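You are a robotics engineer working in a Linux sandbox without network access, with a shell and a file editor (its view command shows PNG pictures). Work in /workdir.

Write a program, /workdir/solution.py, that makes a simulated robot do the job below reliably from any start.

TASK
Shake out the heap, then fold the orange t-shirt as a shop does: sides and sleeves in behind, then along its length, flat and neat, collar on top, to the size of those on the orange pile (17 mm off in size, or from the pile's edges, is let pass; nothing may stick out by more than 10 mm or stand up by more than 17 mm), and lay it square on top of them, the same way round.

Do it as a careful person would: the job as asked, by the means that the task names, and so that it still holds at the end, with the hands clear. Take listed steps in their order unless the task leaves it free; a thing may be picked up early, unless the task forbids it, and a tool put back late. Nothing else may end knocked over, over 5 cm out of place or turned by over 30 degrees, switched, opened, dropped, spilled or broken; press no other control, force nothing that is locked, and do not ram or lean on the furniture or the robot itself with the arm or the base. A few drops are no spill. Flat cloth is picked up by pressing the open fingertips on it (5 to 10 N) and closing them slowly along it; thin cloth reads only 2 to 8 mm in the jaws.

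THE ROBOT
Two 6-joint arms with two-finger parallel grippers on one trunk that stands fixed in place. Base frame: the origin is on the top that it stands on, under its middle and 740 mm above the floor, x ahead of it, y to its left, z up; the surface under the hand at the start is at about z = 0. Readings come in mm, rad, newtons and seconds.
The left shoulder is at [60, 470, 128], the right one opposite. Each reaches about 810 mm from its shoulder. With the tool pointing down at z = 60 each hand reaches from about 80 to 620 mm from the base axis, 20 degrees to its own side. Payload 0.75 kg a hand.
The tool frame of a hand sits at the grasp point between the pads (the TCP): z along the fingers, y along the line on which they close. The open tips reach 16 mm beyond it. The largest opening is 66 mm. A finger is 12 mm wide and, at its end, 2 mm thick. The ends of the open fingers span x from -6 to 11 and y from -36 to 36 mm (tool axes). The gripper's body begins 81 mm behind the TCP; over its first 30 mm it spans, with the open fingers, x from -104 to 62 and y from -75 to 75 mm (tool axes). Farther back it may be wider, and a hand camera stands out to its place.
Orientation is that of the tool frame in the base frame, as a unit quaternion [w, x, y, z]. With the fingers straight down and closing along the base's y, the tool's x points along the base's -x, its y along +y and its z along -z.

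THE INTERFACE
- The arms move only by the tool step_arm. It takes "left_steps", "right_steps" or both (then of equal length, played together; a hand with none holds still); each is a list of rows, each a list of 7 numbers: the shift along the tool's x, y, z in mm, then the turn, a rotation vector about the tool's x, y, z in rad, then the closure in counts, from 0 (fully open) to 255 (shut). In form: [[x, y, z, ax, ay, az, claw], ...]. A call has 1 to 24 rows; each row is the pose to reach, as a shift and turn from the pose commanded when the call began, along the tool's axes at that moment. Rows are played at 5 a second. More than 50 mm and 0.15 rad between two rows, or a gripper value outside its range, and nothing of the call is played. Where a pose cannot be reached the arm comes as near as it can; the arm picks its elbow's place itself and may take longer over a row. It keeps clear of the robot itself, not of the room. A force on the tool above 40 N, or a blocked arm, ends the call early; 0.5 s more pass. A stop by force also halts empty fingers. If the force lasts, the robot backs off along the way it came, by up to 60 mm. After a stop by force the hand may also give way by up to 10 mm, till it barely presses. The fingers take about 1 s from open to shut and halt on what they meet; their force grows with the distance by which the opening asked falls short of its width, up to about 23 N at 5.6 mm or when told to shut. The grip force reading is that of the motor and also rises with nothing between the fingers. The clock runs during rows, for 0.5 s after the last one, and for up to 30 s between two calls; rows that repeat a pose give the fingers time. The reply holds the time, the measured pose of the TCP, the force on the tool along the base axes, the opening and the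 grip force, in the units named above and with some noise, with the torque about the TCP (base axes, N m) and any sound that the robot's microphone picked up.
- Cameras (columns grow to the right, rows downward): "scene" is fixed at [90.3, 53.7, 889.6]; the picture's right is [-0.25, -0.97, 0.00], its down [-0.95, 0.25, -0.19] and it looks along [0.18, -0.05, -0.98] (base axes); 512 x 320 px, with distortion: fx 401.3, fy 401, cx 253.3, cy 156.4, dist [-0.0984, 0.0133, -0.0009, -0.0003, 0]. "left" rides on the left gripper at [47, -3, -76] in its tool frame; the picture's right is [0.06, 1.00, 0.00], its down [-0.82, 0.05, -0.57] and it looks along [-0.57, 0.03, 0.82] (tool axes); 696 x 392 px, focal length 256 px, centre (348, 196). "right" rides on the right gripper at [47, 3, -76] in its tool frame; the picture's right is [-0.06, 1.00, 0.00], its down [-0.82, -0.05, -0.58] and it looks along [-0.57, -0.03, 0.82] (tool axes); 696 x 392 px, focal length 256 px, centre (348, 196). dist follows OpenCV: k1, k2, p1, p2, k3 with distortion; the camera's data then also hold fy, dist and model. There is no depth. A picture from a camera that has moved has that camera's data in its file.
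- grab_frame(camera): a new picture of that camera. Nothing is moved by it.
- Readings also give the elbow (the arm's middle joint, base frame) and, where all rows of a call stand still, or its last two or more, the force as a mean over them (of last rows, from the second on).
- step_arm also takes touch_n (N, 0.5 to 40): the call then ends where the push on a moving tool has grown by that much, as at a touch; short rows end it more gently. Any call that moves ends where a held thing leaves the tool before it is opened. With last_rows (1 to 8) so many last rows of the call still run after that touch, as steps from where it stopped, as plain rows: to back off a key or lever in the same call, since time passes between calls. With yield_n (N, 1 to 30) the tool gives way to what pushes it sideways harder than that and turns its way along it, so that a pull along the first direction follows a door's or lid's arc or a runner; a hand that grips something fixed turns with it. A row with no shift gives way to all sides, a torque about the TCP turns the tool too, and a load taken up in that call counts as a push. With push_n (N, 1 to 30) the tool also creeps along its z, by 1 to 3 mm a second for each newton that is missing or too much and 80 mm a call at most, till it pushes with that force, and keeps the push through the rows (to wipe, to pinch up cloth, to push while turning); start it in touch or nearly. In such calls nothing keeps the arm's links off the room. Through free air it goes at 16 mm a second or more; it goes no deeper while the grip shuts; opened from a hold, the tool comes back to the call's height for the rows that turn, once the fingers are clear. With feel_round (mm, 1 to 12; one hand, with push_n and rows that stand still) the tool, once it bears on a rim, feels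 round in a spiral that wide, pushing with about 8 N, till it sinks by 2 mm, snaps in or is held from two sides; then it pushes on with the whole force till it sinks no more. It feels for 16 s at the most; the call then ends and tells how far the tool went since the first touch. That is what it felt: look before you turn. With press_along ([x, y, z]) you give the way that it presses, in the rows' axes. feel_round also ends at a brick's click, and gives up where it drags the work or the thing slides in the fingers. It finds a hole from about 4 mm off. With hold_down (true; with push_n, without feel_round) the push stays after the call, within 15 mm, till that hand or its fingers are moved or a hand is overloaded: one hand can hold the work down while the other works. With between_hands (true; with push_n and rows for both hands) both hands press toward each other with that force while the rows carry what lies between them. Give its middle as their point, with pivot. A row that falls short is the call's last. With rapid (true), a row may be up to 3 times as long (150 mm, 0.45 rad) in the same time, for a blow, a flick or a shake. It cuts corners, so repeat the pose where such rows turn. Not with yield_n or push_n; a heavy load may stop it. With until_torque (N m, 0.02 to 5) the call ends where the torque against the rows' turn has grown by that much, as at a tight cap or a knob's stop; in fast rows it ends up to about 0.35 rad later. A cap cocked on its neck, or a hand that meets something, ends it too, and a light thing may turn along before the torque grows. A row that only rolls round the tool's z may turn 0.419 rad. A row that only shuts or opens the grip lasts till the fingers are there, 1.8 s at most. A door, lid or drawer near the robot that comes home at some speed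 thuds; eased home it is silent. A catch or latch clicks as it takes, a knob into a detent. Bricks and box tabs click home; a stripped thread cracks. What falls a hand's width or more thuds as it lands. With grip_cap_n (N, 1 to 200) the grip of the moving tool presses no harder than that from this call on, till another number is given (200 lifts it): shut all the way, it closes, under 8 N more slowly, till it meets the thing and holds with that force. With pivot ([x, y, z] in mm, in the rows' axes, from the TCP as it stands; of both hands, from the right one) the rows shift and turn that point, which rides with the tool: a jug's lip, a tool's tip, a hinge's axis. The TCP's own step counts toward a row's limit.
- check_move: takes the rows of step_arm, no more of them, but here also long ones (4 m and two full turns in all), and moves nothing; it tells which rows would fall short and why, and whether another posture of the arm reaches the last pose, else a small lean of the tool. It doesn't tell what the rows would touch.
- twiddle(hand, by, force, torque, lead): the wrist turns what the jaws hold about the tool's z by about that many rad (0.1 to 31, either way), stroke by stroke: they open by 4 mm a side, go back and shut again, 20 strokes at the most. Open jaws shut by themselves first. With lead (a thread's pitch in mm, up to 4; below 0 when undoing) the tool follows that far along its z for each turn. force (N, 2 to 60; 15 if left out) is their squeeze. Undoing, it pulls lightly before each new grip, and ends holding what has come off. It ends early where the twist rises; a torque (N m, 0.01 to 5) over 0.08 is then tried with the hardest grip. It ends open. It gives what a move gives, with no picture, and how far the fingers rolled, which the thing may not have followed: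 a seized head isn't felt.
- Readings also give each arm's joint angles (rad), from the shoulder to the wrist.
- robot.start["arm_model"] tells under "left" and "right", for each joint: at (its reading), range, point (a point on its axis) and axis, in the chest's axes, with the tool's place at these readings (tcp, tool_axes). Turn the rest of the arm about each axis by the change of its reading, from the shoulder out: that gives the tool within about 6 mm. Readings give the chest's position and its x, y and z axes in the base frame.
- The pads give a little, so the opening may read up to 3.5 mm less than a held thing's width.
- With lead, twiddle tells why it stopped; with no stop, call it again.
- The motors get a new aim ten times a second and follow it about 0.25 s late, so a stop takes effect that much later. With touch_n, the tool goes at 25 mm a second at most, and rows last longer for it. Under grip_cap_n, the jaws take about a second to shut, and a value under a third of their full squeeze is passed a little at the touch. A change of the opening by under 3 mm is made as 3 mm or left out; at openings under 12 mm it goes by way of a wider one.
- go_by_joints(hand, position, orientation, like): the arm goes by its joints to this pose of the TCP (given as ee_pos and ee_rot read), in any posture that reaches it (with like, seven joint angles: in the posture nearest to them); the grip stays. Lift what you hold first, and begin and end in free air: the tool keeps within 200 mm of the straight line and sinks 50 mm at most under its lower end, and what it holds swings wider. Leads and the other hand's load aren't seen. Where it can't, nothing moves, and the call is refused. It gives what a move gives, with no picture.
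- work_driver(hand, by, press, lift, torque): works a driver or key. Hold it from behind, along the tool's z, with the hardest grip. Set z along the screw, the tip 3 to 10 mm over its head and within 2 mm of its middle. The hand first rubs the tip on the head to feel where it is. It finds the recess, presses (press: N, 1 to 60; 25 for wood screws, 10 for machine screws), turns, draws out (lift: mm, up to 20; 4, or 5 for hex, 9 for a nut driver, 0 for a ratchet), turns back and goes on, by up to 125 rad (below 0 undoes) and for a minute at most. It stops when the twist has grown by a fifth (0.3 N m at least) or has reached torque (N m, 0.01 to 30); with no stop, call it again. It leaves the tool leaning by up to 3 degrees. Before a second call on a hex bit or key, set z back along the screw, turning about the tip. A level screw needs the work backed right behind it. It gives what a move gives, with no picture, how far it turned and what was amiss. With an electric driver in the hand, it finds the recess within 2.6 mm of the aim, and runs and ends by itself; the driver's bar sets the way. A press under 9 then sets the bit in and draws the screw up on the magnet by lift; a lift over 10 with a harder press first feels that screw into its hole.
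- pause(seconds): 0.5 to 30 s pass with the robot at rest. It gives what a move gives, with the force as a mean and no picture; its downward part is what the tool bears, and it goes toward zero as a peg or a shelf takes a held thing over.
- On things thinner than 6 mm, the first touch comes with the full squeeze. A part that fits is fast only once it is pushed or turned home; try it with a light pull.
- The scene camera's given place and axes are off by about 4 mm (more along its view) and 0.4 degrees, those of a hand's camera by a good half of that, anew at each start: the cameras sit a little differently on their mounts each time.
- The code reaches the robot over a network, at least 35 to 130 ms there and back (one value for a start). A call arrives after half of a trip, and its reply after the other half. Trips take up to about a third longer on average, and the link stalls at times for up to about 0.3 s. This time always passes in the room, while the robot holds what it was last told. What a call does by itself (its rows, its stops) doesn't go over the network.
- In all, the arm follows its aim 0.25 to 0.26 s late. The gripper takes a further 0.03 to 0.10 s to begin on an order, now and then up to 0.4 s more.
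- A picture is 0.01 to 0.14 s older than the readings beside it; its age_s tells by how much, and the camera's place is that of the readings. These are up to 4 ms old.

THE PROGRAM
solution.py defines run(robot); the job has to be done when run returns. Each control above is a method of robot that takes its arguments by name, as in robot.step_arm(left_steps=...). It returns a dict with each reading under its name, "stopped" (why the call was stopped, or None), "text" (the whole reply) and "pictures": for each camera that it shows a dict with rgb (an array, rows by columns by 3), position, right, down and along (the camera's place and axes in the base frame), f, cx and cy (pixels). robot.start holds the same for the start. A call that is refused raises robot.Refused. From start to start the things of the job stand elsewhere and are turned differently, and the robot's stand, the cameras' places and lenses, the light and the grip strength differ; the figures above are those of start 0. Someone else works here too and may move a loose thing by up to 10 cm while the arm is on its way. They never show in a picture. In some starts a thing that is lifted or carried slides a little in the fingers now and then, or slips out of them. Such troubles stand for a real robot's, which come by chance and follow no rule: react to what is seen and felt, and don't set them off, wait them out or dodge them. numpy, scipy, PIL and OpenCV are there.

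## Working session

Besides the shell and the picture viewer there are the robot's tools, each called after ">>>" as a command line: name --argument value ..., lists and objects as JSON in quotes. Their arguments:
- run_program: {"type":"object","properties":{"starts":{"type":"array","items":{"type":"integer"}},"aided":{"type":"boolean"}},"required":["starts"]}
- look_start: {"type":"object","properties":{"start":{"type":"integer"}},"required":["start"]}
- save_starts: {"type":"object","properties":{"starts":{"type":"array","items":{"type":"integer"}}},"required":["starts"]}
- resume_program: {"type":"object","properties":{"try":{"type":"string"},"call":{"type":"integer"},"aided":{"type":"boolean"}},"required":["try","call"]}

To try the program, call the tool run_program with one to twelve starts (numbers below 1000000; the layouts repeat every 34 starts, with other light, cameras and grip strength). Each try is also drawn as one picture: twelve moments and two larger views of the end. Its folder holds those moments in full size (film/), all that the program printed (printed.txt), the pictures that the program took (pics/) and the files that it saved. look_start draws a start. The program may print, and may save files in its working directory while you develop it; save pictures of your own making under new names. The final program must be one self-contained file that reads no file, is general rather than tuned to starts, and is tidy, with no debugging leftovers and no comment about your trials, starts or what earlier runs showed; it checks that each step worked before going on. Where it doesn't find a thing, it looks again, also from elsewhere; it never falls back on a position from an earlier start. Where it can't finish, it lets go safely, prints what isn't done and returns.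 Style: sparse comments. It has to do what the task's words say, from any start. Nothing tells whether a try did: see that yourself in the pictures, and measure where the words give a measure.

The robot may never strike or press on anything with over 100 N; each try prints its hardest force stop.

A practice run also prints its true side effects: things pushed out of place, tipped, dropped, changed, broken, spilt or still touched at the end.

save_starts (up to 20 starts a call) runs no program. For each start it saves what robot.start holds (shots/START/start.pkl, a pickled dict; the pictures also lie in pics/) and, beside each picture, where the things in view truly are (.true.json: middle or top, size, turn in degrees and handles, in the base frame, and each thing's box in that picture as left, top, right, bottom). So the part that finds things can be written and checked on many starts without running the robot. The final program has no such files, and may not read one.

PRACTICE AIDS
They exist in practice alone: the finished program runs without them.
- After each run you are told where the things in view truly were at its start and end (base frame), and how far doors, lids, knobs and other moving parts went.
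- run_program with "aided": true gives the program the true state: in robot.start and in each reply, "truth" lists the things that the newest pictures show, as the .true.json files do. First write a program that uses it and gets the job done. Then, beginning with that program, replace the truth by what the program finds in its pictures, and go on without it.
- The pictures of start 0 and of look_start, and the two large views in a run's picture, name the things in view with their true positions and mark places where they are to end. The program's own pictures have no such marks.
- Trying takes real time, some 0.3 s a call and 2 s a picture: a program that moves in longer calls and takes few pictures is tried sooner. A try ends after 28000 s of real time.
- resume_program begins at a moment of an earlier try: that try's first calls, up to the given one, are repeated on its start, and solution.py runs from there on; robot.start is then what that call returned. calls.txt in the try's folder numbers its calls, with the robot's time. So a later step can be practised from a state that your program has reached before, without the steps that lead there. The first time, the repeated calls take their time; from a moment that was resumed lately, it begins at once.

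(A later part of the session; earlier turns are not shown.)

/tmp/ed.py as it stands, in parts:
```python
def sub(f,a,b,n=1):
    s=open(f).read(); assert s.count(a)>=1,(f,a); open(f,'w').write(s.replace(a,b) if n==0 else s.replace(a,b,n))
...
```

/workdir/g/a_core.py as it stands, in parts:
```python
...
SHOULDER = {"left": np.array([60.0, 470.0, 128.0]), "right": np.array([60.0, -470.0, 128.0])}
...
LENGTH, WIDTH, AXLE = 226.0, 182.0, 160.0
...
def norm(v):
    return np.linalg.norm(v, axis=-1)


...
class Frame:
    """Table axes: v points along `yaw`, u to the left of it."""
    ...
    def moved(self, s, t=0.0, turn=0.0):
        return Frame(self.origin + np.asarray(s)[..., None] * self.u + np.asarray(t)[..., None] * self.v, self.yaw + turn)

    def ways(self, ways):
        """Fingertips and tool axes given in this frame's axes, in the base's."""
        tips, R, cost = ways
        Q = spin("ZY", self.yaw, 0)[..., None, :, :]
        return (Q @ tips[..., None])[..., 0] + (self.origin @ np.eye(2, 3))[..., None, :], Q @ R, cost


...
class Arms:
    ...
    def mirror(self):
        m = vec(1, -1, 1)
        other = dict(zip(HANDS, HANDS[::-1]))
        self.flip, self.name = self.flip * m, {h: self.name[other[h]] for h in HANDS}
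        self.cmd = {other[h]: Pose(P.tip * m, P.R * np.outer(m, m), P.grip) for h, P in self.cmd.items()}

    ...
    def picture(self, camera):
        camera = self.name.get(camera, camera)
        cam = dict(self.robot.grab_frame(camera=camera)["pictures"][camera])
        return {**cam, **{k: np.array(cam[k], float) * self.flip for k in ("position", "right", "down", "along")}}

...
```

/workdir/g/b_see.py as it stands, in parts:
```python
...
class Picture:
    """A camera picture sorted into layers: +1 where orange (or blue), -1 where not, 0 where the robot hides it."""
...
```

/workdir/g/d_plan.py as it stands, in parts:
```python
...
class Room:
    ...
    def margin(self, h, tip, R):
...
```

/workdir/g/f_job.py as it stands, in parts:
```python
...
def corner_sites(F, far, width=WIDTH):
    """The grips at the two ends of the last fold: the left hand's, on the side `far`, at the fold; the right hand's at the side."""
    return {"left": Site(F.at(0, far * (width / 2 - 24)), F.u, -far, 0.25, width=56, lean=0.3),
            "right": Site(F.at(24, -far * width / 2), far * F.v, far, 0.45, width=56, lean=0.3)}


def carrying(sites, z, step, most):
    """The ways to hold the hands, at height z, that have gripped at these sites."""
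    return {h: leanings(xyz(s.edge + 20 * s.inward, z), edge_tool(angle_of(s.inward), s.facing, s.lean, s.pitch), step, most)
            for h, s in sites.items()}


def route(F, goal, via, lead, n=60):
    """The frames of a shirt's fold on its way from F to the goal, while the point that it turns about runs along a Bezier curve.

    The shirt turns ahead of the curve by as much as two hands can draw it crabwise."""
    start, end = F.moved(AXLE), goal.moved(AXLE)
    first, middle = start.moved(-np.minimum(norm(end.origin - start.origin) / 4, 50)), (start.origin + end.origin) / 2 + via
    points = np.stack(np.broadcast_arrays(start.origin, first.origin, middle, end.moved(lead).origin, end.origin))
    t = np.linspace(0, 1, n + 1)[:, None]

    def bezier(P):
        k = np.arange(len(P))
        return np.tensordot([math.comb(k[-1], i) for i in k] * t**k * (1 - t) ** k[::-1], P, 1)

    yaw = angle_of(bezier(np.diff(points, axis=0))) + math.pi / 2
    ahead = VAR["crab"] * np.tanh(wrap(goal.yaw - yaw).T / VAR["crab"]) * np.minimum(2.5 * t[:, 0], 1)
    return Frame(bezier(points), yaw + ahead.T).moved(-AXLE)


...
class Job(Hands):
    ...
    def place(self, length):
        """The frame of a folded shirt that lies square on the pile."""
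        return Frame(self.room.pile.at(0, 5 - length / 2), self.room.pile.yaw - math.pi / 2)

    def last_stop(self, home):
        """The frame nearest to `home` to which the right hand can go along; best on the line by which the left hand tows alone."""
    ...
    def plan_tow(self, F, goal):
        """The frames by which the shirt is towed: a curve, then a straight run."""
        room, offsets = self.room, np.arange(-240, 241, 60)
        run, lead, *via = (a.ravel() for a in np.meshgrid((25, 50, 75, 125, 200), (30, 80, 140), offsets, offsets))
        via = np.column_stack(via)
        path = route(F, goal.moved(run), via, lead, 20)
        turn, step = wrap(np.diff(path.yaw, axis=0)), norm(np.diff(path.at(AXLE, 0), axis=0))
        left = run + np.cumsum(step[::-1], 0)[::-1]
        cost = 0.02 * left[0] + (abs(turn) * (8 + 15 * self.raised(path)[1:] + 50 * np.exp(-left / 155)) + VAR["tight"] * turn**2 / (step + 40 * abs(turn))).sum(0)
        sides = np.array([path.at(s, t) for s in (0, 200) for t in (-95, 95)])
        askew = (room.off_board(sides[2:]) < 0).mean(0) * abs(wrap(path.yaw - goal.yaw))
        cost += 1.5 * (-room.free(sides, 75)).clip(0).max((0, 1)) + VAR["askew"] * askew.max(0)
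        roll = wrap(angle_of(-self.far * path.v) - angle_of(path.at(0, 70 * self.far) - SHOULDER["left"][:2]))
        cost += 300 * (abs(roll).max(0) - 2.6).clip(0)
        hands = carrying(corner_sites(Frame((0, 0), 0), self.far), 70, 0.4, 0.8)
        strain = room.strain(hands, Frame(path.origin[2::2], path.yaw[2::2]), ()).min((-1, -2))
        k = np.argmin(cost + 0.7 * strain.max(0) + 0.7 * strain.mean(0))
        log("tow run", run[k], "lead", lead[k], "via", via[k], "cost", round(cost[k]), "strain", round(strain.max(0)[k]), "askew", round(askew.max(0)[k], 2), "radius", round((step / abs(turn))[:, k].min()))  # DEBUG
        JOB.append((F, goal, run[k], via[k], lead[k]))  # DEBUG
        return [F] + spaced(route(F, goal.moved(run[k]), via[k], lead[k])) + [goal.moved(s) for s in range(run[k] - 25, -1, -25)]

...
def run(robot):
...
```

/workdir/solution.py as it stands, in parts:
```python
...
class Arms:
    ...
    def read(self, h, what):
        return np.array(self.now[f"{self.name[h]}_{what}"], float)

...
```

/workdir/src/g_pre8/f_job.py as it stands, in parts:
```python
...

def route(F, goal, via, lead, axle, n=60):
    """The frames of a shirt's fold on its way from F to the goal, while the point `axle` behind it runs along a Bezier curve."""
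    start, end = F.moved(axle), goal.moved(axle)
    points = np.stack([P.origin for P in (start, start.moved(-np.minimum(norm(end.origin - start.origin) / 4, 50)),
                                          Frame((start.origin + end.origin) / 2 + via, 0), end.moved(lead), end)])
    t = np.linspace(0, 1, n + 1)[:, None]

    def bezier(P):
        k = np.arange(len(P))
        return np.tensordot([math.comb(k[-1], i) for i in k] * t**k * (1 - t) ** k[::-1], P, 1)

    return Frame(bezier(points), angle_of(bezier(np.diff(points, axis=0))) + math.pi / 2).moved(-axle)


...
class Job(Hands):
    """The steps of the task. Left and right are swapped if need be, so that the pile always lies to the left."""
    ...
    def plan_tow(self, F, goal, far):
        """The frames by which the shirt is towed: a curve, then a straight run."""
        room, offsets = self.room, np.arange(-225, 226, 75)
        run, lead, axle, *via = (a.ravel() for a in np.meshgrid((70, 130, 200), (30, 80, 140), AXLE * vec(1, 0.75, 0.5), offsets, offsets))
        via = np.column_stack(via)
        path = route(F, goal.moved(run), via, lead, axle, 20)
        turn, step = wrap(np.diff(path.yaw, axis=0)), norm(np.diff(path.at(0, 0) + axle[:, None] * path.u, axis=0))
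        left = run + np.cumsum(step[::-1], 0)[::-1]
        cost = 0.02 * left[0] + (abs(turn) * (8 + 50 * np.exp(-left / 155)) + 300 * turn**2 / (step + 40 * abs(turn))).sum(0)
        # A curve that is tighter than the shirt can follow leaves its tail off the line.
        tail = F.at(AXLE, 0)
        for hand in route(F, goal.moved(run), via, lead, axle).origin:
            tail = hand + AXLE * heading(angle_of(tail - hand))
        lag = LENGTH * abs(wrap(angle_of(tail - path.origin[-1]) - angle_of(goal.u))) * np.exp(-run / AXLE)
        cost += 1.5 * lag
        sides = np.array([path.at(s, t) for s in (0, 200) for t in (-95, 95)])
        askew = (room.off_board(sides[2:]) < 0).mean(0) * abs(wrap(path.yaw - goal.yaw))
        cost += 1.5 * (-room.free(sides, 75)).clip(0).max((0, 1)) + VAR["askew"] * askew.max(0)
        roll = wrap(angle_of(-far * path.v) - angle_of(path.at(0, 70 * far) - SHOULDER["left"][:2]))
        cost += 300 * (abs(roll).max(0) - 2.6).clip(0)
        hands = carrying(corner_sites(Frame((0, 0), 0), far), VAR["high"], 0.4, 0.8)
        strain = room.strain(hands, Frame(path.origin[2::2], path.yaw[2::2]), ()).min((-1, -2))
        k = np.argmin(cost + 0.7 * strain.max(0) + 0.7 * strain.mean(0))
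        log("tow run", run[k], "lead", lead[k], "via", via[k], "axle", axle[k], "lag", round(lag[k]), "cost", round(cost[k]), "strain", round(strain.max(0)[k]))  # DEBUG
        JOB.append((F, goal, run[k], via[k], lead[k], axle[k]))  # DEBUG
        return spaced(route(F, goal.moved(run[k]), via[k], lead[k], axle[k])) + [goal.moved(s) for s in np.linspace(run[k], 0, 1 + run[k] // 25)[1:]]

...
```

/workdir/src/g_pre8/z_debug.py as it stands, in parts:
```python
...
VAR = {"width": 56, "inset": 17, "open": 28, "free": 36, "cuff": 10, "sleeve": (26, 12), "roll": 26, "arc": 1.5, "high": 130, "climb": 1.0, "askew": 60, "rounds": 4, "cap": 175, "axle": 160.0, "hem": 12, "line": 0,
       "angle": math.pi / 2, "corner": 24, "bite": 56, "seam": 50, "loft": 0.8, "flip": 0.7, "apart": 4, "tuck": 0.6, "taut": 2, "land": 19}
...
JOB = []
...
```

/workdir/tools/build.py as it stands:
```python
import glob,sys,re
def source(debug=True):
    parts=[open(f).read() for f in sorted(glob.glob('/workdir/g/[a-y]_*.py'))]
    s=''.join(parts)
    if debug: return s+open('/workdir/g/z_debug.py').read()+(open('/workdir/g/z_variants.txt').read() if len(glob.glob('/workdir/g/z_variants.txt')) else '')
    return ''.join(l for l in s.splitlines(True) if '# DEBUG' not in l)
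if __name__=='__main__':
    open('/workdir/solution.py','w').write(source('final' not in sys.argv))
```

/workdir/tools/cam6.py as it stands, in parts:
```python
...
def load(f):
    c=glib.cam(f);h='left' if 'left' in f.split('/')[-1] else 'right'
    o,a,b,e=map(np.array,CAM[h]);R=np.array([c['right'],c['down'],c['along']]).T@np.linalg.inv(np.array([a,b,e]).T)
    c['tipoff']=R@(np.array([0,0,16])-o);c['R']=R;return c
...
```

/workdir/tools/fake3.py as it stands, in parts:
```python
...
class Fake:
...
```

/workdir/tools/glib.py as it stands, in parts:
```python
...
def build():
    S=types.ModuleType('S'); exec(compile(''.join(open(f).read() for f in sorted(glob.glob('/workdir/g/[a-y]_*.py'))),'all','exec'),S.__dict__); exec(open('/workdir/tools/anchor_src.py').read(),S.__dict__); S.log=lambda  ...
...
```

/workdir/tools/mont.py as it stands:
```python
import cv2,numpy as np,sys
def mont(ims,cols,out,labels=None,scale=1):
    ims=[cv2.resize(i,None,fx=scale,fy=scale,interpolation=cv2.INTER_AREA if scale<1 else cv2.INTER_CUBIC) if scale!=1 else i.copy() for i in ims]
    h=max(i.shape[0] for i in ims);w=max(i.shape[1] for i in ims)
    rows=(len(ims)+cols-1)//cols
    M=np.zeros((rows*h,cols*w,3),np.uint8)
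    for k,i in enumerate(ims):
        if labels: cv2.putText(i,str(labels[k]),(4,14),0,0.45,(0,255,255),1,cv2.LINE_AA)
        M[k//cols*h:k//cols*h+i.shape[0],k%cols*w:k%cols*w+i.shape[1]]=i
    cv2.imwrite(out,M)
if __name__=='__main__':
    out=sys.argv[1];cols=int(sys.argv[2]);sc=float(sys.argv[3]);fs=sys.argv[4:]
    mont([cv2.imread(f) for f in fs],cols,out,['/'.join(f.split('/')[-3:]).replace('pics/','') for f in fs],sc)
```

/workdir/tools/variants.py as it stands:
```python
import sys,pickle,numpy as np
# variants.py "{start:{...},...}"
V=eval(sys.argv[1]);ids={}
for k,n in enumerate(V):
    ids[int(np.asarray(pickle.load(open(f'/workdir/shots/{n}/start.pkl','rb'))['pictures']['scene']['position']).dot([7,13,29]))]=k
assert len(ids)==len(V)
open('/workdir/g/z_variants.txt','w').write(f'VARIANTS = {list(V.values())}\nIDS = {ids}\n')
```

View /workdir/view/a.png

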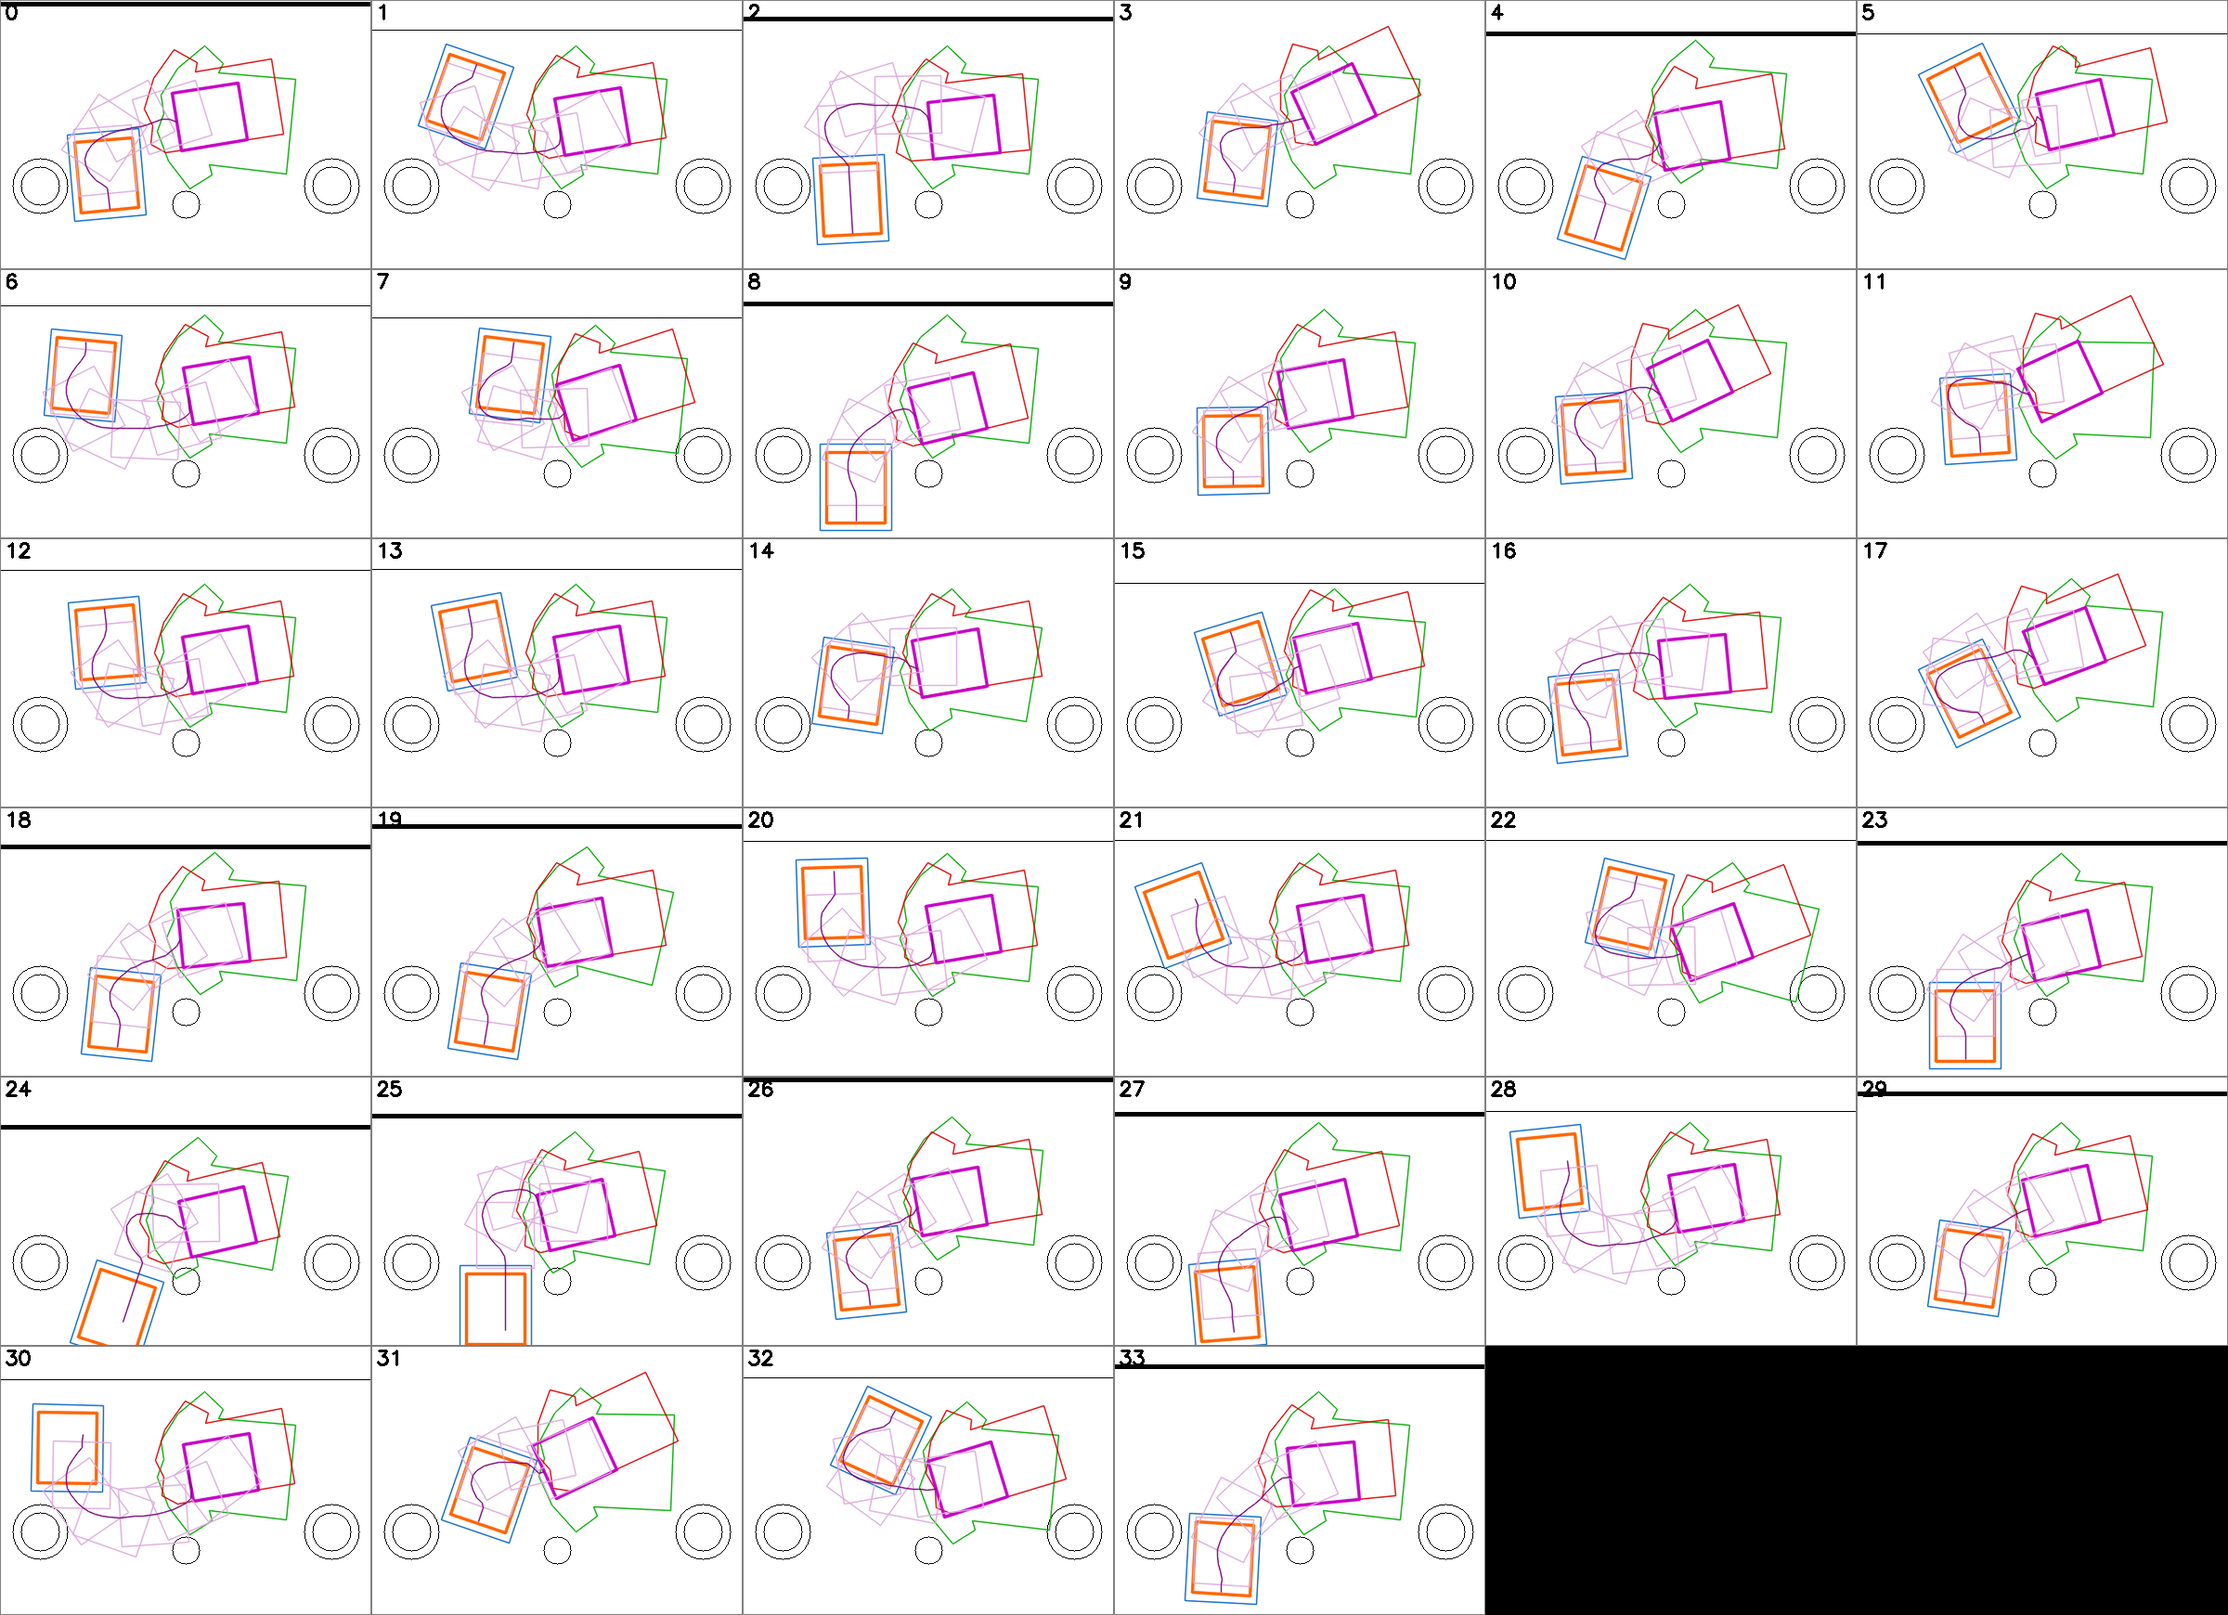

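```bash
cd /workdir; cat > /tmp/st.py <<'E'
import sys,pickle,os; sys.path.insert(0,'/workdir/tools')
import numpy as np,cv2,types,build,glib,fake3
for n in (1,6,30,28):
    os.chdir(f'/tmp/fk/{n}')
    S=types.ModuleType('S');exec(compile(build.source(),'all','exec'),S.__dict__)
    f=fake3.Fake(n,S);f.cloth=[];j=S.Job(f);S.JOB[:]=j,0;p=f.pile
    if p.origin[1]<0: j.mirror();p=S.Frame(p.origin*(1,-1),-p.yaw)
    j.room.pile,j.room.limit,j.room.wall=p.moved(0,-4),f.limit,f.wall;j.scene=S.Picture(j.picture('scene'));j.far=1 if j.place(226).v[1]>0 else -1
    j.spread_at,j.folded_at=(S.Frame(*x) for x in pickle.load(open('plan.pkl','rb')))
    G=j.folded_at.moved(150+183,0,np.pi);home=j.place(228);stop=j.last_stop(home);fr=j.plan_tow(G,stop)
    hands=S.carrying(S.corner_sites(S.Frame((0,0),0),j.far),70,0.2,1.0)
    print(n,'far',j.far)
    for F in fr[::2]:
        s=''
        for h,w in hands.items():
            t,R,c=F.ways(w);m=j.room.margin(h,t,R);k=m.argmax();s+=f' {h} {t[0,:2].round()} m {m[k]:.0f} lean {c[k]/25:.1f} d {S.norm(t[0,:2]-S.SHOULDER[h][:2]):.0f}'
        print('  ',F.origin.round(),round(F.yaw,2),s)
E
OMP_NUM_THREADS=1 python3 /tmp/st.py
```

```text
1 far 1
   [250.  -8.] 3.31  left [187. -39.] m 117 lean 0.2 d 524 right [324. -19.] m 129 lean 0.9 d 522
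   [196.  -6.] 3.62  left [146. -55.] m 100 lean 0.8 d 532 right [270.   5.] m 129 lean 0.4 d 519
   [175.  35.] 3.58  left [123. -12.] m 69 lean 0.9 d 486 right [250.  44.] m 116 lean 0.6 d 547
   [167.  86.] 3.45  left [109.  46.] m 64 lean 1.0 d 427 right [242.  85.] m 102 lean 0.8 d 584
   [165. 131.] 3.32  left [103.  99.] m 88 lean 1.0 d 373 right [240. 121.] m 94 lean 0.4 d 617
   [170. 178.] 3.17  left [103. 156.] m 132 lean 0.6 d 317 right [241. 157.] m 72 lean 0.4 d 652
   [174. 225.] 3.05  left [105. 211.] m 128 lean 0.6 d 263 right [242. 195.] m 67 lean 0.6 d 689
   [188. 281.] 2.89  left [118. 278.] m 88 lean 1.0 d 200 right [251. 240.] m 45 lean 0.8 d 735
   [209. 321.] 2.75  left [139. 328.] m 50 lean 1.0 d 162 right [265. 272.] m 27 lean 0.8 d 769
   [239. 353.] 2.57  left [171. 372.] m 36 lean 1.0 d 148 right [286. 295.] m 2 lean 0.9 d 797
   [288. 375.] 2.31  left [229. 411.] m 67 lean 0.8 d 179 right [318. 306.] m -19 lean 0.6 d 818
   [335. 369.] 2.03  left [287. 420.] m 104 lean 0.2 d 232 right [345. 295.] m -25 lean 0.7 d 816
   [378. 336.] 1.68  left [351. 400.] m 106 lean 0.2 d 299 right [362. 262.] m 10 lean 0.9 d 792
   [400. 297.] 1.4  left [392. 367.] m 104 lean 0.6 d 348 right [364. 231.] m 24 lean 0.8 d 765
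   [428. 269.] 1.24  left [431. 339.] m 104 lean 0.6 d 393 right [382. 210.] m 27 lean 0.8 d 753
6 far 1
   [250.  -8.] 3.31  left [187. -39.] m 117 lean 0.2 d 524 right [324. -19.] m 129 lean 0.9 d 522
   [199. -11.] 3.61  left [149. -59.] m 105 lean 0.8 d 536 right [274.   0.] m 128 lean 0.4 d 516
   [170.  24.] 3.64  left [121. -25.] m 69 lean 0.9 d 499 right [244.  37.] m 117 lean 0.4 d 539
   [156.  73.] 3.53  left [102.  29.] m 51 lean 1.0 d 443 right [231.  78.] m 99 lean 0.4 d 574
   [148. 119.] 3.42  left [89. 81.] m 66 lean 1.0 d 390 right [223. 115.] m 94 lean 0.4 d 607
   [146. 167.] 3.28  left [ 82. 138.] m 105 lean 1.0 d 333 right [219. 153.] m 85 lean 0.4 d 643
   [146. 214.] 3.16  left [ 79. 194.] m 120 lean 0.4 d 277 right [217. 191.] m 70 lean 0.6 d 680
   [151. 273.] 3.01  left [ 82. 262.] m 97 lean 0.9 d 209 right [218. 240.] m 49 lean 0.8 d 727
   [166. 316.] 2.87  left [ 96. 315.] m 47 lean 1.0 d 159 right [228. 273.] m 33 lean 0.8 d 762
   [192. 352.] 2.7  left [122. 362.] m 12 lean 1.0 d 124 right [245. 300.] m 9 lean 1.0 d 792
   [237. 381.] 2.44  left [173. 409.] m 17 lean 1.0 d 129 right [276. 317.] m -19 lean 0.6 d 816
   [282. 386.] 2.19  left [227. 429.] m 60 lean 0.7 d 172 right [304. 314.] m -25 lean 0.7 d 821
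   [328. 370.] 1.89  left [288. 427.] m 103 lean 0.4 d 232 right [328. 295.] m -18 lean 0.8 d 810
   [367. 339.] 1.59  left [346. 405.] m 104 lean 0.6 d 293 right [344. 267.] m 12 lean 1.0 d 790
   [402. 325.] 1.48  left [388. 394.] m 104 lean 0.6 d 336 right [372. 257.] m 4 lean 0.8 d 791
30 far 1
   [250.  -8.] 3.31  left [187. -39.] m 117 lean 0.2 d 524 right [324. -19.] m 129 lean 0.9 d 522
   [200. -17.] 3.63  left [150. -65.] m 108 lean 0.8 d 543 right [274.  -5.] m 129 lean 0.4 d 512
   [153.  -1.] 3.79  left [112. -57.] m 70 lean 0.9 d 530 right [224.  23.] m 127 lean 0.4 d 519
   [133.  41.] 3.7  left [ 86. -11.] m 32 lean 1.0 d 482 right [206.  58.] m 115 lean 0.6 d 548
   [118.  95.] 3.55  left [64. 50.] m 26 lean 1.0 d 420 right [192. 101.] m 94 lean 0.4 d 586
   [111. 142.] 3.4  left [ 52. 105.] m 62 lean 1.0 d 365 right [186. 137.] m 94 lean 0.4 d 620
   [107. 189.] 3.27  left [ 43. 161.] m 111 lean 0.9 d 310 right [181. 174.] m 72 lean 0.4 d 655
   [108. 248.] 3.11  left [ 40. 230.] m 127 lean 0.8 d 241 right [178. 222.] m 58 lean 0.6 d 702
   [118. 294.] 2.97  left [ 49. 286.] m 73 lean 1.0 d 185 right [184. 258.] m 45 lean 0.8 d 738
   [139. 334.] 2.8  left [ 69. 338.] m 21 lean 1.0 d 133 right [198. 288.] m 27 lean 0.9 d 771
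   [179. 373.] 2.56  left [112. 393.] m -19 lean 1.0 d 93 right [225. 314.] m -1 lean 1.0 d 801
   [222. 388.] 2.33  left [162. 423.] m -0 lean 1.0 d 112 right [253. 320.] m -19 lean 0.6 d 813
   [271. 381.] 2.03  left [223. 432.] m 55 lean 1.0 d 167 right [281. 306.] m -12 lean 1.0 d 807
   [315. 350.] 1.7  left [287. 414.] m 103 lean 0.4 d 233 right [300. 277.] m 8 lean 1.0 d 784
   [351. 335.] 1.55  left [332. 402.] m 104 lean 0.6 d 281 right [326. 264.] m 14 lean 0.8 d 781
28 far 1
   [250.  -8.] 3.31  left [187. -39.] m 117 lean 0.2 d 524 right [324. -19.] m 129 lean 0.9 d 522
   [194. -14.] 3.65  left [145. -64.] m 103 lean 0.8 d 540 right [268.  -0.] m 130 lean 0.4 d 514
   [159.  17.] 3.7  left [113. -36.] m 64 lean 0.9 d 508 right [232.  35.] m 120 lean 0.4 d 533
   [140.  64.] 3.61  left [89. 15.] m 35 lean 1.0 d 455 right [214.  74.] m 105 lean 0.4 d 566
   [127. 107.] 3.5  left [72. 65.] m 42 lean 1.0 d 406 right [202. 110.] m 94 lean 0.4 d 597
   [120. 153.] 3.37  left [ 60. 118.] m 78 lean 1.0 d 352 right [195. 146.] m 90 lean 0.4 d 631
   [116. 199.] 3.25  left [ 52. 172.] m 124 lean 0.7 d 298 right [189. 183.] m 71 lean 0.4 d 666
   [118. 254.] 3.1  left [ 50. 237.] m 121 lean 0.8 d 233 right [188. 228.] m 57 lean 0.6 d 709
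   [131. 295.] 2.95  left [ 62. 288.] m 70 lean 1.0 d 182 right [196. 258.] m 45 lean 0.8 d 741
   [164. 336.] 2.72  left [ 95. 345.] m 18 lean 1.0 d 130 right [219. 284.] m 32 lean 0.9 d 771
   [202. 355.] 2.49  left [137. 380.] m 7 lean 1.0 d 119 right [244. 293.] m 21 lean 1.0 d 785
   [258. 358.] 2.17  left [204. 402.] m 47 lean 1.0 d 159 right [278. 285.] m 16 lean 1.0 d 786
   [301. 344.] 1.9  left [261. 401.] m 96 lean 0.4 d 212 right [301. 269.] m 20 lean 1.0 d 777
   [348. 330.] 1.69  left [321. 394.] m 104 lean 0.6 d 271 right [332. 257.] m 13 lean 0.7 d 776
   [391. 335.] 1.68  left [364. 399.] m 104 lean 0.6 d 312 right [375. 261.] m 6 lean 0.9 d 796
```

```bash
cd /workdir; python3 - <<'E'
import sys; sys.path.insert(0,'tools')
from ed import *
f='g/f_job.py'
sub(f,'def route(F, goal, via, lead, n=60):','def route(F, goal, via, lead, axle, n=60):')
sub(f,'start, end = F.moved(AXLE), goal.moved(AXLE)','start, end = F.moved(axle), goal.moved(axle)')
sub(f,'yaw + ahead.T).moved(-AXLE)','yaw + ahead.T).moved(-axle)')
sub(f,'run, lead, *via = (a.ravel() for a in np.meshgrid((25, 50, 75, 125, 200), (30, 80, 140), offsets, offsets))','run, lead, axle, *via = (a.ravel() for a in np.meshgrid((25, 50, 75, 125, 200), (60, 140), (AXLE, 0.6 * AXLE), offsets, offsets))')
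sub(f,'route(F, goal.moved(run), via, lead, 20)','route(F, goal.moved(run), via, lead, axle, 20)')
sub(f,'+ VAR["askew"] * askew.max(0)','+ VAR["askew"] * askew.max(0) + 0.6 * (AXLE - axle)')
sub(f,'"via", via[k], "cost"','"axle", axle[k], "via", via[k], "cost"')
sub(f,'JOB.append((F, goal, run[k], via[k], lead[k]))','JOB.append((F, goal, run[k], via[k], lead[k], axle[k]))')
sub(f,'route(F, goal.moved(run[k]), via[k], lead[k])','route(F, goal.moved(run[k]), via[k], lead[k], axle[k])')
E
grep -n "route\|JOB\[" tools/fake3.py
```

```text
65:    j=S.JOB[0];im=np.full((290,400,3),255,np.uint8)
75:        F,home,run,via,lead=S.JOB[-1];R=[(0,-93),(0,93),(215,93),(215,-93)];poly(F,R,(200,0,200),2)
76:        Gs=S.spaced(S.route(F,home.moved(run),via,lead));P=[F.origin]+[G.origin for G in Gs]+[home.origin]
```

```bash
cd /workdir; sed -i 's/F,home,run,via,lead=S.JOB/F,home,run,via,lead,axle=S.JOB/; s/home.moved(run),via,lead))/home.moved(run),via,lead,axle))/' tools/fake3.py; time OMP_NUM_THREADS=1 python3 tools/plans.py "askew=60" | cut -d' ' -f1,5-; OMP_NUM_THREADS=1 python3 tools/fake3.py 1 24 0 30 | sed 's/\[ *[0-9. -]*\] [-0-9.]* c[0-9]* //g' | cut -c1-400
```

```text
0 drag 150 last stop 0.0 0.66 tow run 50 lead 140 axle 160.0 via [  60 -120] cost 78 strain 26 askew 0.0 radius 77
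1 150 last stop 0.0 0.66 tow run 25 lead 140 axle 96.0 via [-240  120] cost 134 strain 20 askew 0.0 radius 98
2 drag 130 last stop 0.0 0.66 tow run 200 lead 140 axle 160.0 via [120   0] cost 71 strain 20 askew 0.0 radius 45
3 190 last stop 0.0 0.66 tow run 25 lead 140 axle 160.0 via [0 0] cost 65 strain 10 askew 0.01 radius 86
4 drag 210 last stop 0.0 0.66 tow run 125 lead 60 axle 160.0 via [ 0 60] cost 53 strain 10 askew 0.0 radius 56
5 210 last stop 0.0 0.66 tow run 75 lead 140 axle 160.0 via [  60 -180] cost 75 strain 10 askew 0.0 radius 73
6 150 last stop 0.0 0.66 tow run 50 lead 140 axle 96.0 via [-180 -120] cost 128 strain 31 askew 0.0 radius 72
7 230 last stop 0.0 0.66 tow run 50 lead 140 axle 160.0 via [-60 -60] cost 106 strain 13 askew 0.0 radius 48
8 170 last stop 0.0 0.66 tow run 50 lead 140 axle 160.0 via [120   0] cost 68 strain 10 askew 0.0 radius 86
9 drag 210 last stop 0.0 0.66 tow run 25 lead 140 axle 160.0 via [  60 -120] cost 77 strain 12 askew 0.03 radius 100
10 170 last stop 0.0 0.66 tow run 25 lead 140 axle 160.0 via [60  0] cost 79 strain 20 askew 0.01 radius 86
11 250 last stop 0.0 0.66 tow run 50 lead 140 axle 160.0 via [  0 -60] cost 95 strain 20 askew 0.0 radius 46
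12 150 last stop 0.0 0.66 tow run 50 lead 140 axle 160.0 via [-180    0] cost 97 strain 20 askew 0.0 radius 45
13 150 last stop 0.0 0.66 tow run 50 lead 140 axle 160.0 via [-180    0] cost 90 strain 20 askew 0.0 radius 46
14 210 last stop 0.0 0.66 tow run 25 lead 140 axle 160.0 via [   0 -120] cost 90 strain 20 askew 0.04 radius 69
15 210 last stop 0.0 0.66 tow run 50 lead 140 axle 160.0 via [  60 -120] cost 99 strain 18 askew 0.0 radius 45
16 drag 150 last stop 0.0 0.66 tow run 25 lead 140 axle 160.0 via [180 120] cost 89 strain 24 askew 0.0 radius 58
17 170 last stop 0.0 0.66 tow run 25 lead 140 axle 160.0 via [  60 -120] cost 114 strain 24 askew 0.07 radius 43
18 drag 150 last stop 0.0 0.66 tow run 75 lead 140 axle 160.0 via [  60 -180] cost 58 strain 10 askew 0.0 radius 118
19 219.] drag 210 last stop 0.0 0.66 tow run 75 lead 140 axle 160.0 via [  60 -180] cost 54 strain 10 askew 0.0 radius 81
20 150 last stop 10.0 0.66 tow run 75 lead 140 axle 160.0 via [-240    0] cost 101 strain 38 askew 0.0 radius 39
21 150 last stop 90.0 0.66 tow run 25 lead 60 axle 160.0 via [-240   60] cost 86 strain 26 askew 0.0 radius 43
22 230 last stop 0.0 0.66 tow run 50 lead 60 axle 160.0 via [-180  120] cost 111 strain 10 askew 0.0 radius 66
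23 170 last stop 0.0 0.66 tow run 75 lead 140 axle 160.0 via [  60 -120] cost 61 strain 24 askew 0.0 radius 108
24 110 last stop 90.0 0.33 tow run 200 lead 60 axle 160.0 via [  0 -60] cost 48 strain 0 askew 0.0 radius 36
25 170 last stop 50.0 0.66 tow run 200 lead 140 axle 160.0 via [120   0] cost 62 strain 2 askew 0.0 radius 34
26 drag 210 last stop 0.0 0.66 tow run 50 lead 140 axle 160.0 via [  60 -180] cost 72 strain 10 askew 0.0 radius 81
27 170 last stop 20.0 0.66 tow run 50 lead 140 axle 160.0 via [120  60] cost 69 strain 10 askew 0.0 radius 103
28 150 last stop 100.0 0.66 tow run 75 lead 140 axle 96.0 via [-120  -60] cost 117 strain 35 askew 0.0 radius 82
29 drag 190 last stop 0.0 0.66 tow run 25 lead 140 axle 160.0 via [ 60 -60] cost 59 strain 13 askew 0.01 radius 150
30 150 last stop 80.0 0.66 tow run 25 lead 140 axle 96.0 via [-180 -120] cost 129 strain 33 askew 0.0 radius 70
31 250 last stop 0.0 0.66 tow run 75 lead 60 axle 160.0 via [  0 -60] cost 75 strain 10 askew 0.0 radius 41
32 230 last stop 0.0 0.66 tow run 25 lead 140 axle 160.0 via [-120   60] cost 118 strain 12 askew 0.01 radius 49
33 150 last stop 0.0 0.66 tow run 25 lead 140 axle 160.0 via [120 -60] cost 59 strain 19 askew 0.0 radius 204
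1 t=216 cpu=14.3 lim 562 pile [345. 298.] ['drag 150 cost 42', 'last stop 0.0 0.66', 'tow run 25 lead 140 axle 96.0 via [-240  120] cost 134 strain 20 askew 0.01 radius 100'] strains [5, 0, 0, 0, 0, 6, 0, 100, 1, 5]
24 t=232 cpu=15.6 lim 496 pile [ -96. -222.] ['drag 110 cost 61', 'last stop 80.0 0.33', 'tow run 200 lead 140 axle 160.0 via [  0 -60] cost 46 strain 0 askew 0.0 radius 66'] strains [1, 0, 2, 0, 0, 0, 17, 5, 4, 66, 2, 27, 1]
      towed: right -5 row 1 [[-97.0, 45.0, 66.0]]
      landed: right -14 row 1 [[-100.0, 35.0, 72.0]]
      landed: right -6 row 0 [[-109.0, 7.0, 127.0]]
0 t=218 cpu=14.3 lim 646 pile [  99. -257.] ['drag 150 cost 35', 'last stop 0.0 0.66', 'tow run 50 lead 140 axle 160.0 via [  60 -120] cost 73 strain 24 askew 0.0 radius 86'] strains [6, 0, 0, 0, 0, 11, 0, 86, 1, 6]
30 t=222 cpu=14.5 lim 552 pile [327. 384.] ['drag 150 cost 43', 'last stop 70.0 0.66', 'tow run 25 lead 60 axle 96.0 via [-240   60] cost 126 strain 33 askew 0.0 radius 81'] strains [5, 0, 0, 0, 0, 6, 0, 81, 1, 5]
      towed: right -6 row 14 [[308.0, 270.0, 81.0]]
real	0m43.335s
user	1m11.660s
sys	0m10.519s
```

```bash
cd /workdir; grep -n "strain\|GRIP\|==\|size\|held" /tmp/fk/0/log.txt | tail -32; sed -n 20,62p tools/fake3.py
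```

```text
100:== flat 8
104:    strain 11
110:GRIP right op 3.0 in 14 side -2
111:GRIP left op 3.0 in 14 side 2
114:== flap 9
118:== strip 10
119:size 428 183 stray 1 1 [ 404. -263.] 0.44
121:    strain 0
127:GRIP left op 3.0 in 20 side -5
128:GRIP right op 3.0 in 20 side 5
129:held [[389.0, 70.0], [388.0, -69.0]]
131:== dragged 11
134:== rolling 12
136:== rolled 13
139:== folded 14
143:== stack 15
144:size 229 182 stray 0 1 [270.  19.] -2.71
147:tow run 50 lead 140 axle 160.0 via [  60 -120] cost 73 strain 24 askew 0.0 radius 86
148:    strain 1
154:GRIP left op 3.0 in 21 side -3
155:GRIP right op 3.0 in 20 side 5
156:held [[20.0, -64.0], [19.0, 70.0]] sides [ 91. -91.]
158:== towed 16
160:== towed 17
162:== towing 18
165:== towing 19
168:== towing 20
171:== towed 21
173:== landed 22
180:== laid 23
181:    strain 6
185:== end 24
        K=np.array(T[0]['own_corners'])[2:,:2];c=K.mean(0);d=(K[0]-c)*1.04;e=S.left_of(d)*.75
        s.cloth=[np.array([c+d,c+.5*d+.7*e,c+e,c-.5*d+.7*e,c-d,c-.5*d-.7*e,c-e,c+.5*d-.7*e])];s.lines=[]
    def step_arm(s,left_steps=None,right_steps=None,**o):
        r=dict(s.r);r['text']='';n=0;r['stopped']=None
        json.dumps([left_steps,right_steps,o])
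        for h,st in(('left',left_steps),('right',right_steps)):
            if not st:continue
            n=len(st);assert n<=24
            p,R=s.c[h];pp,pR=p,R;k=3 if o.get('rapid') else 1
            for row in st:
                q=p+R@row[:3];Q=R@Ro.from_rotvec(row[3:6]).as_matrix()
                assert np.linalg.norm(q-pp)<=50*k and Ro.from_matrix(pR.T@Q).magnitude()<=.15*k and 0<=row[6]<=255
                pp,pR=q,Q
            floor=50 if s.S.depth_in((q+16*Q[:,2])[:2],s.pile.origin,s.pile.yaw,(229,189))>0 else 0
            if 'push_n' in o:
                way=Q@o.get('press_along',np.array([0,0,1.]));q=q+way*(floor+16*-Q[2,2]-9-q[2])/way[2]
            s.c[h]=(q,Q);w=max(3,66*(1-row[6]/255));low=q[2]+16*Q[2,2]-w/2*abs(Q[2,1])+3-floor
            x,y,z,ww=Ro.from_matrix(Q).as_quat();r[h+'_ee_pos']=np.round(q+[0,0,3-min(low,0)],1).tolist();r[h+'_ee_rot']=[ww,x,y,z];r[h+'_opening']=round(w,1)
            r[h+'_force']=[0,0,3.5-min(low,0)]
        s.t+=n*.2+.6;r['time']=s.t;r['text']='time';s.r=r;return r
    def grab_frame(s,camera):
        t0=time.process_time()
        if s.hook:s.hook(camera)
        s.t+=.12;c=dict(s.start['pictures'][camera]);S=s.S
        if camera!='scene':
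            Q=s.c[camera][1];o,a,b,d=map(np.array,CAM[camera]);c.update(position=np.array(s.r[camera+'_ee_pos'])+Q@o,right=Q@a,down=Q@b,along=Q@d)
        H,W=c['rgb'].shape[:2];uv=np.stack(np.meshgrid(np.arange(W),np.arange(H)),-1).reshape(-1,1,2).astype(float)
        K=np.array([[c['f'],0,c['cx']],[0,c.get('fy',c['f']),c['cy']],[0,0,1]])
        nn=cv2.undistortPoints(uv,K,None if c.get('dist') is None else np.array(c['dist'],float)).reshape(H,W,2)
        D=nn[...,:1]*np.array(c['right'])+nn[...,1:]*np.array(c['down'])+np.array(c['along']);e=np.array(c['position'])
        on=lambda z:(e+D*((z-e[2])/np.minimum(D[...,2],-1e-3))[...,None])[...,:2]
        im=np.zeros((H,W,3),np.uint8);im[:]=(140,138,128);P=on(0)
        im[P[...,0]>s.limit-(6 if s.wall else 0)]=(100,99,92)
        if s.wall: im[P[...,0]>s.limit+6]=(135,133,124)
        im[S.depth_in(on(8),s.pile.origin,s.pile.yaw,S.BOARD)>0]=(60,90,125)
        m=np.zeros((2000,2000),np.uint8)
        for poly in s.cloth: cv2.fillPoly(m,[np.round(poly+1000).astype(np.int32)],255)
        for l in s.lines: cv2.polylines(m,[np.round(l+1000).astype(np.int32)],False,160,4)
        m=cv2.remap(m,np.clip(on(5)+1000,0,1999).astype(np.float32),None,cv2.INTER_LINEAR)
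        im[m>100]=(np.array(OR)*(m[m>100,None]/255)).astype(np.uint8)
        for z in (19,30,41): im[S.depth_in(on(z),s.pile.origin,s.pile.yaw,S.PILE)>0]=OR
        P=on(50);im[(abs(S.norm(P-s.pile.at(0,115))-55)<3)&(S.depth_in(P,s.pile.origin,s.pile.yaw,S.PILE)>0)]=(150,85,42)
        c['rgb']=im;s.cpu+=time.process_time()-t0
```

>>> save_starts --starts '[578,579,581,583,586,588,590,595,597,599,602,609]'

```text
shots/578: start.pkl, pics/000_scene.true.json, pics/000_right.true.json, pics/000_left.true.json
shots/579: start.pkl, pics/000_scene.true.json, pics/000_right.true.json, pics/000_left.true.json
shots/581: start.pkl, pics/000_scene.true.json, pics/000_right.true.json, pics/000_left.true.json
shots/583: start.pkl, pics/000_scene.true.json, pics/000_right.true.json, pics/000_left.true.json
shots/586: start.pkl, pics/000_scene.true.json, pics/000_right.true.json, pics/000_left.true.json
shots/588: start.pkl, pics/000_scene.true.json, pics/000_right.true.json, pics/000_left.true.json
shots/590: start.pkl, pics/000_scene.true.json, pics/000_right.true.json, pics/000_left.true.json
shots/595: start.pkl, pics/000_scene.true.json, pics/000_right.true.json, pics/000_left.true.json
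shots/597: start.pkl, pics/000_scene.true.json, pics/000_right.true.json, pics/000_left.true.json
shots/599: start.pkl, pics/000_scene.true.json, pics/000_right.true.json, pics/000_left.true.json
shots/602: start.pkl, pics/000_scene.true.json, pics/000_right.true.json, pics/000_left.true.json
shots/609: start.pkl, pics/000_scene.true.json, pics/000_right.true.json, pics/000_left.true.json
```

```bash
cd /workdir; python3 tools/variants.py "{578:dict(low=70),579:dict(low=70),581:dict(low=55),583:dict(low=55),586:dict(low=100),588:dict(low=100,crab=0.2),590:dict(low=100,crab=0.2),595:dict(low=70),597:dict(low=55,crab=0.2),599:dict(low=70),602:dict(low=70),609:dict(low=100)}"; python3 tools/build.py; rm -rf src/g_batch8; cp -r g src/g_batch8; python3 -c "import ast;ast.parse(open('solution.py').read())"; wc -l solution.py
```

```text
1462 solution.py
```

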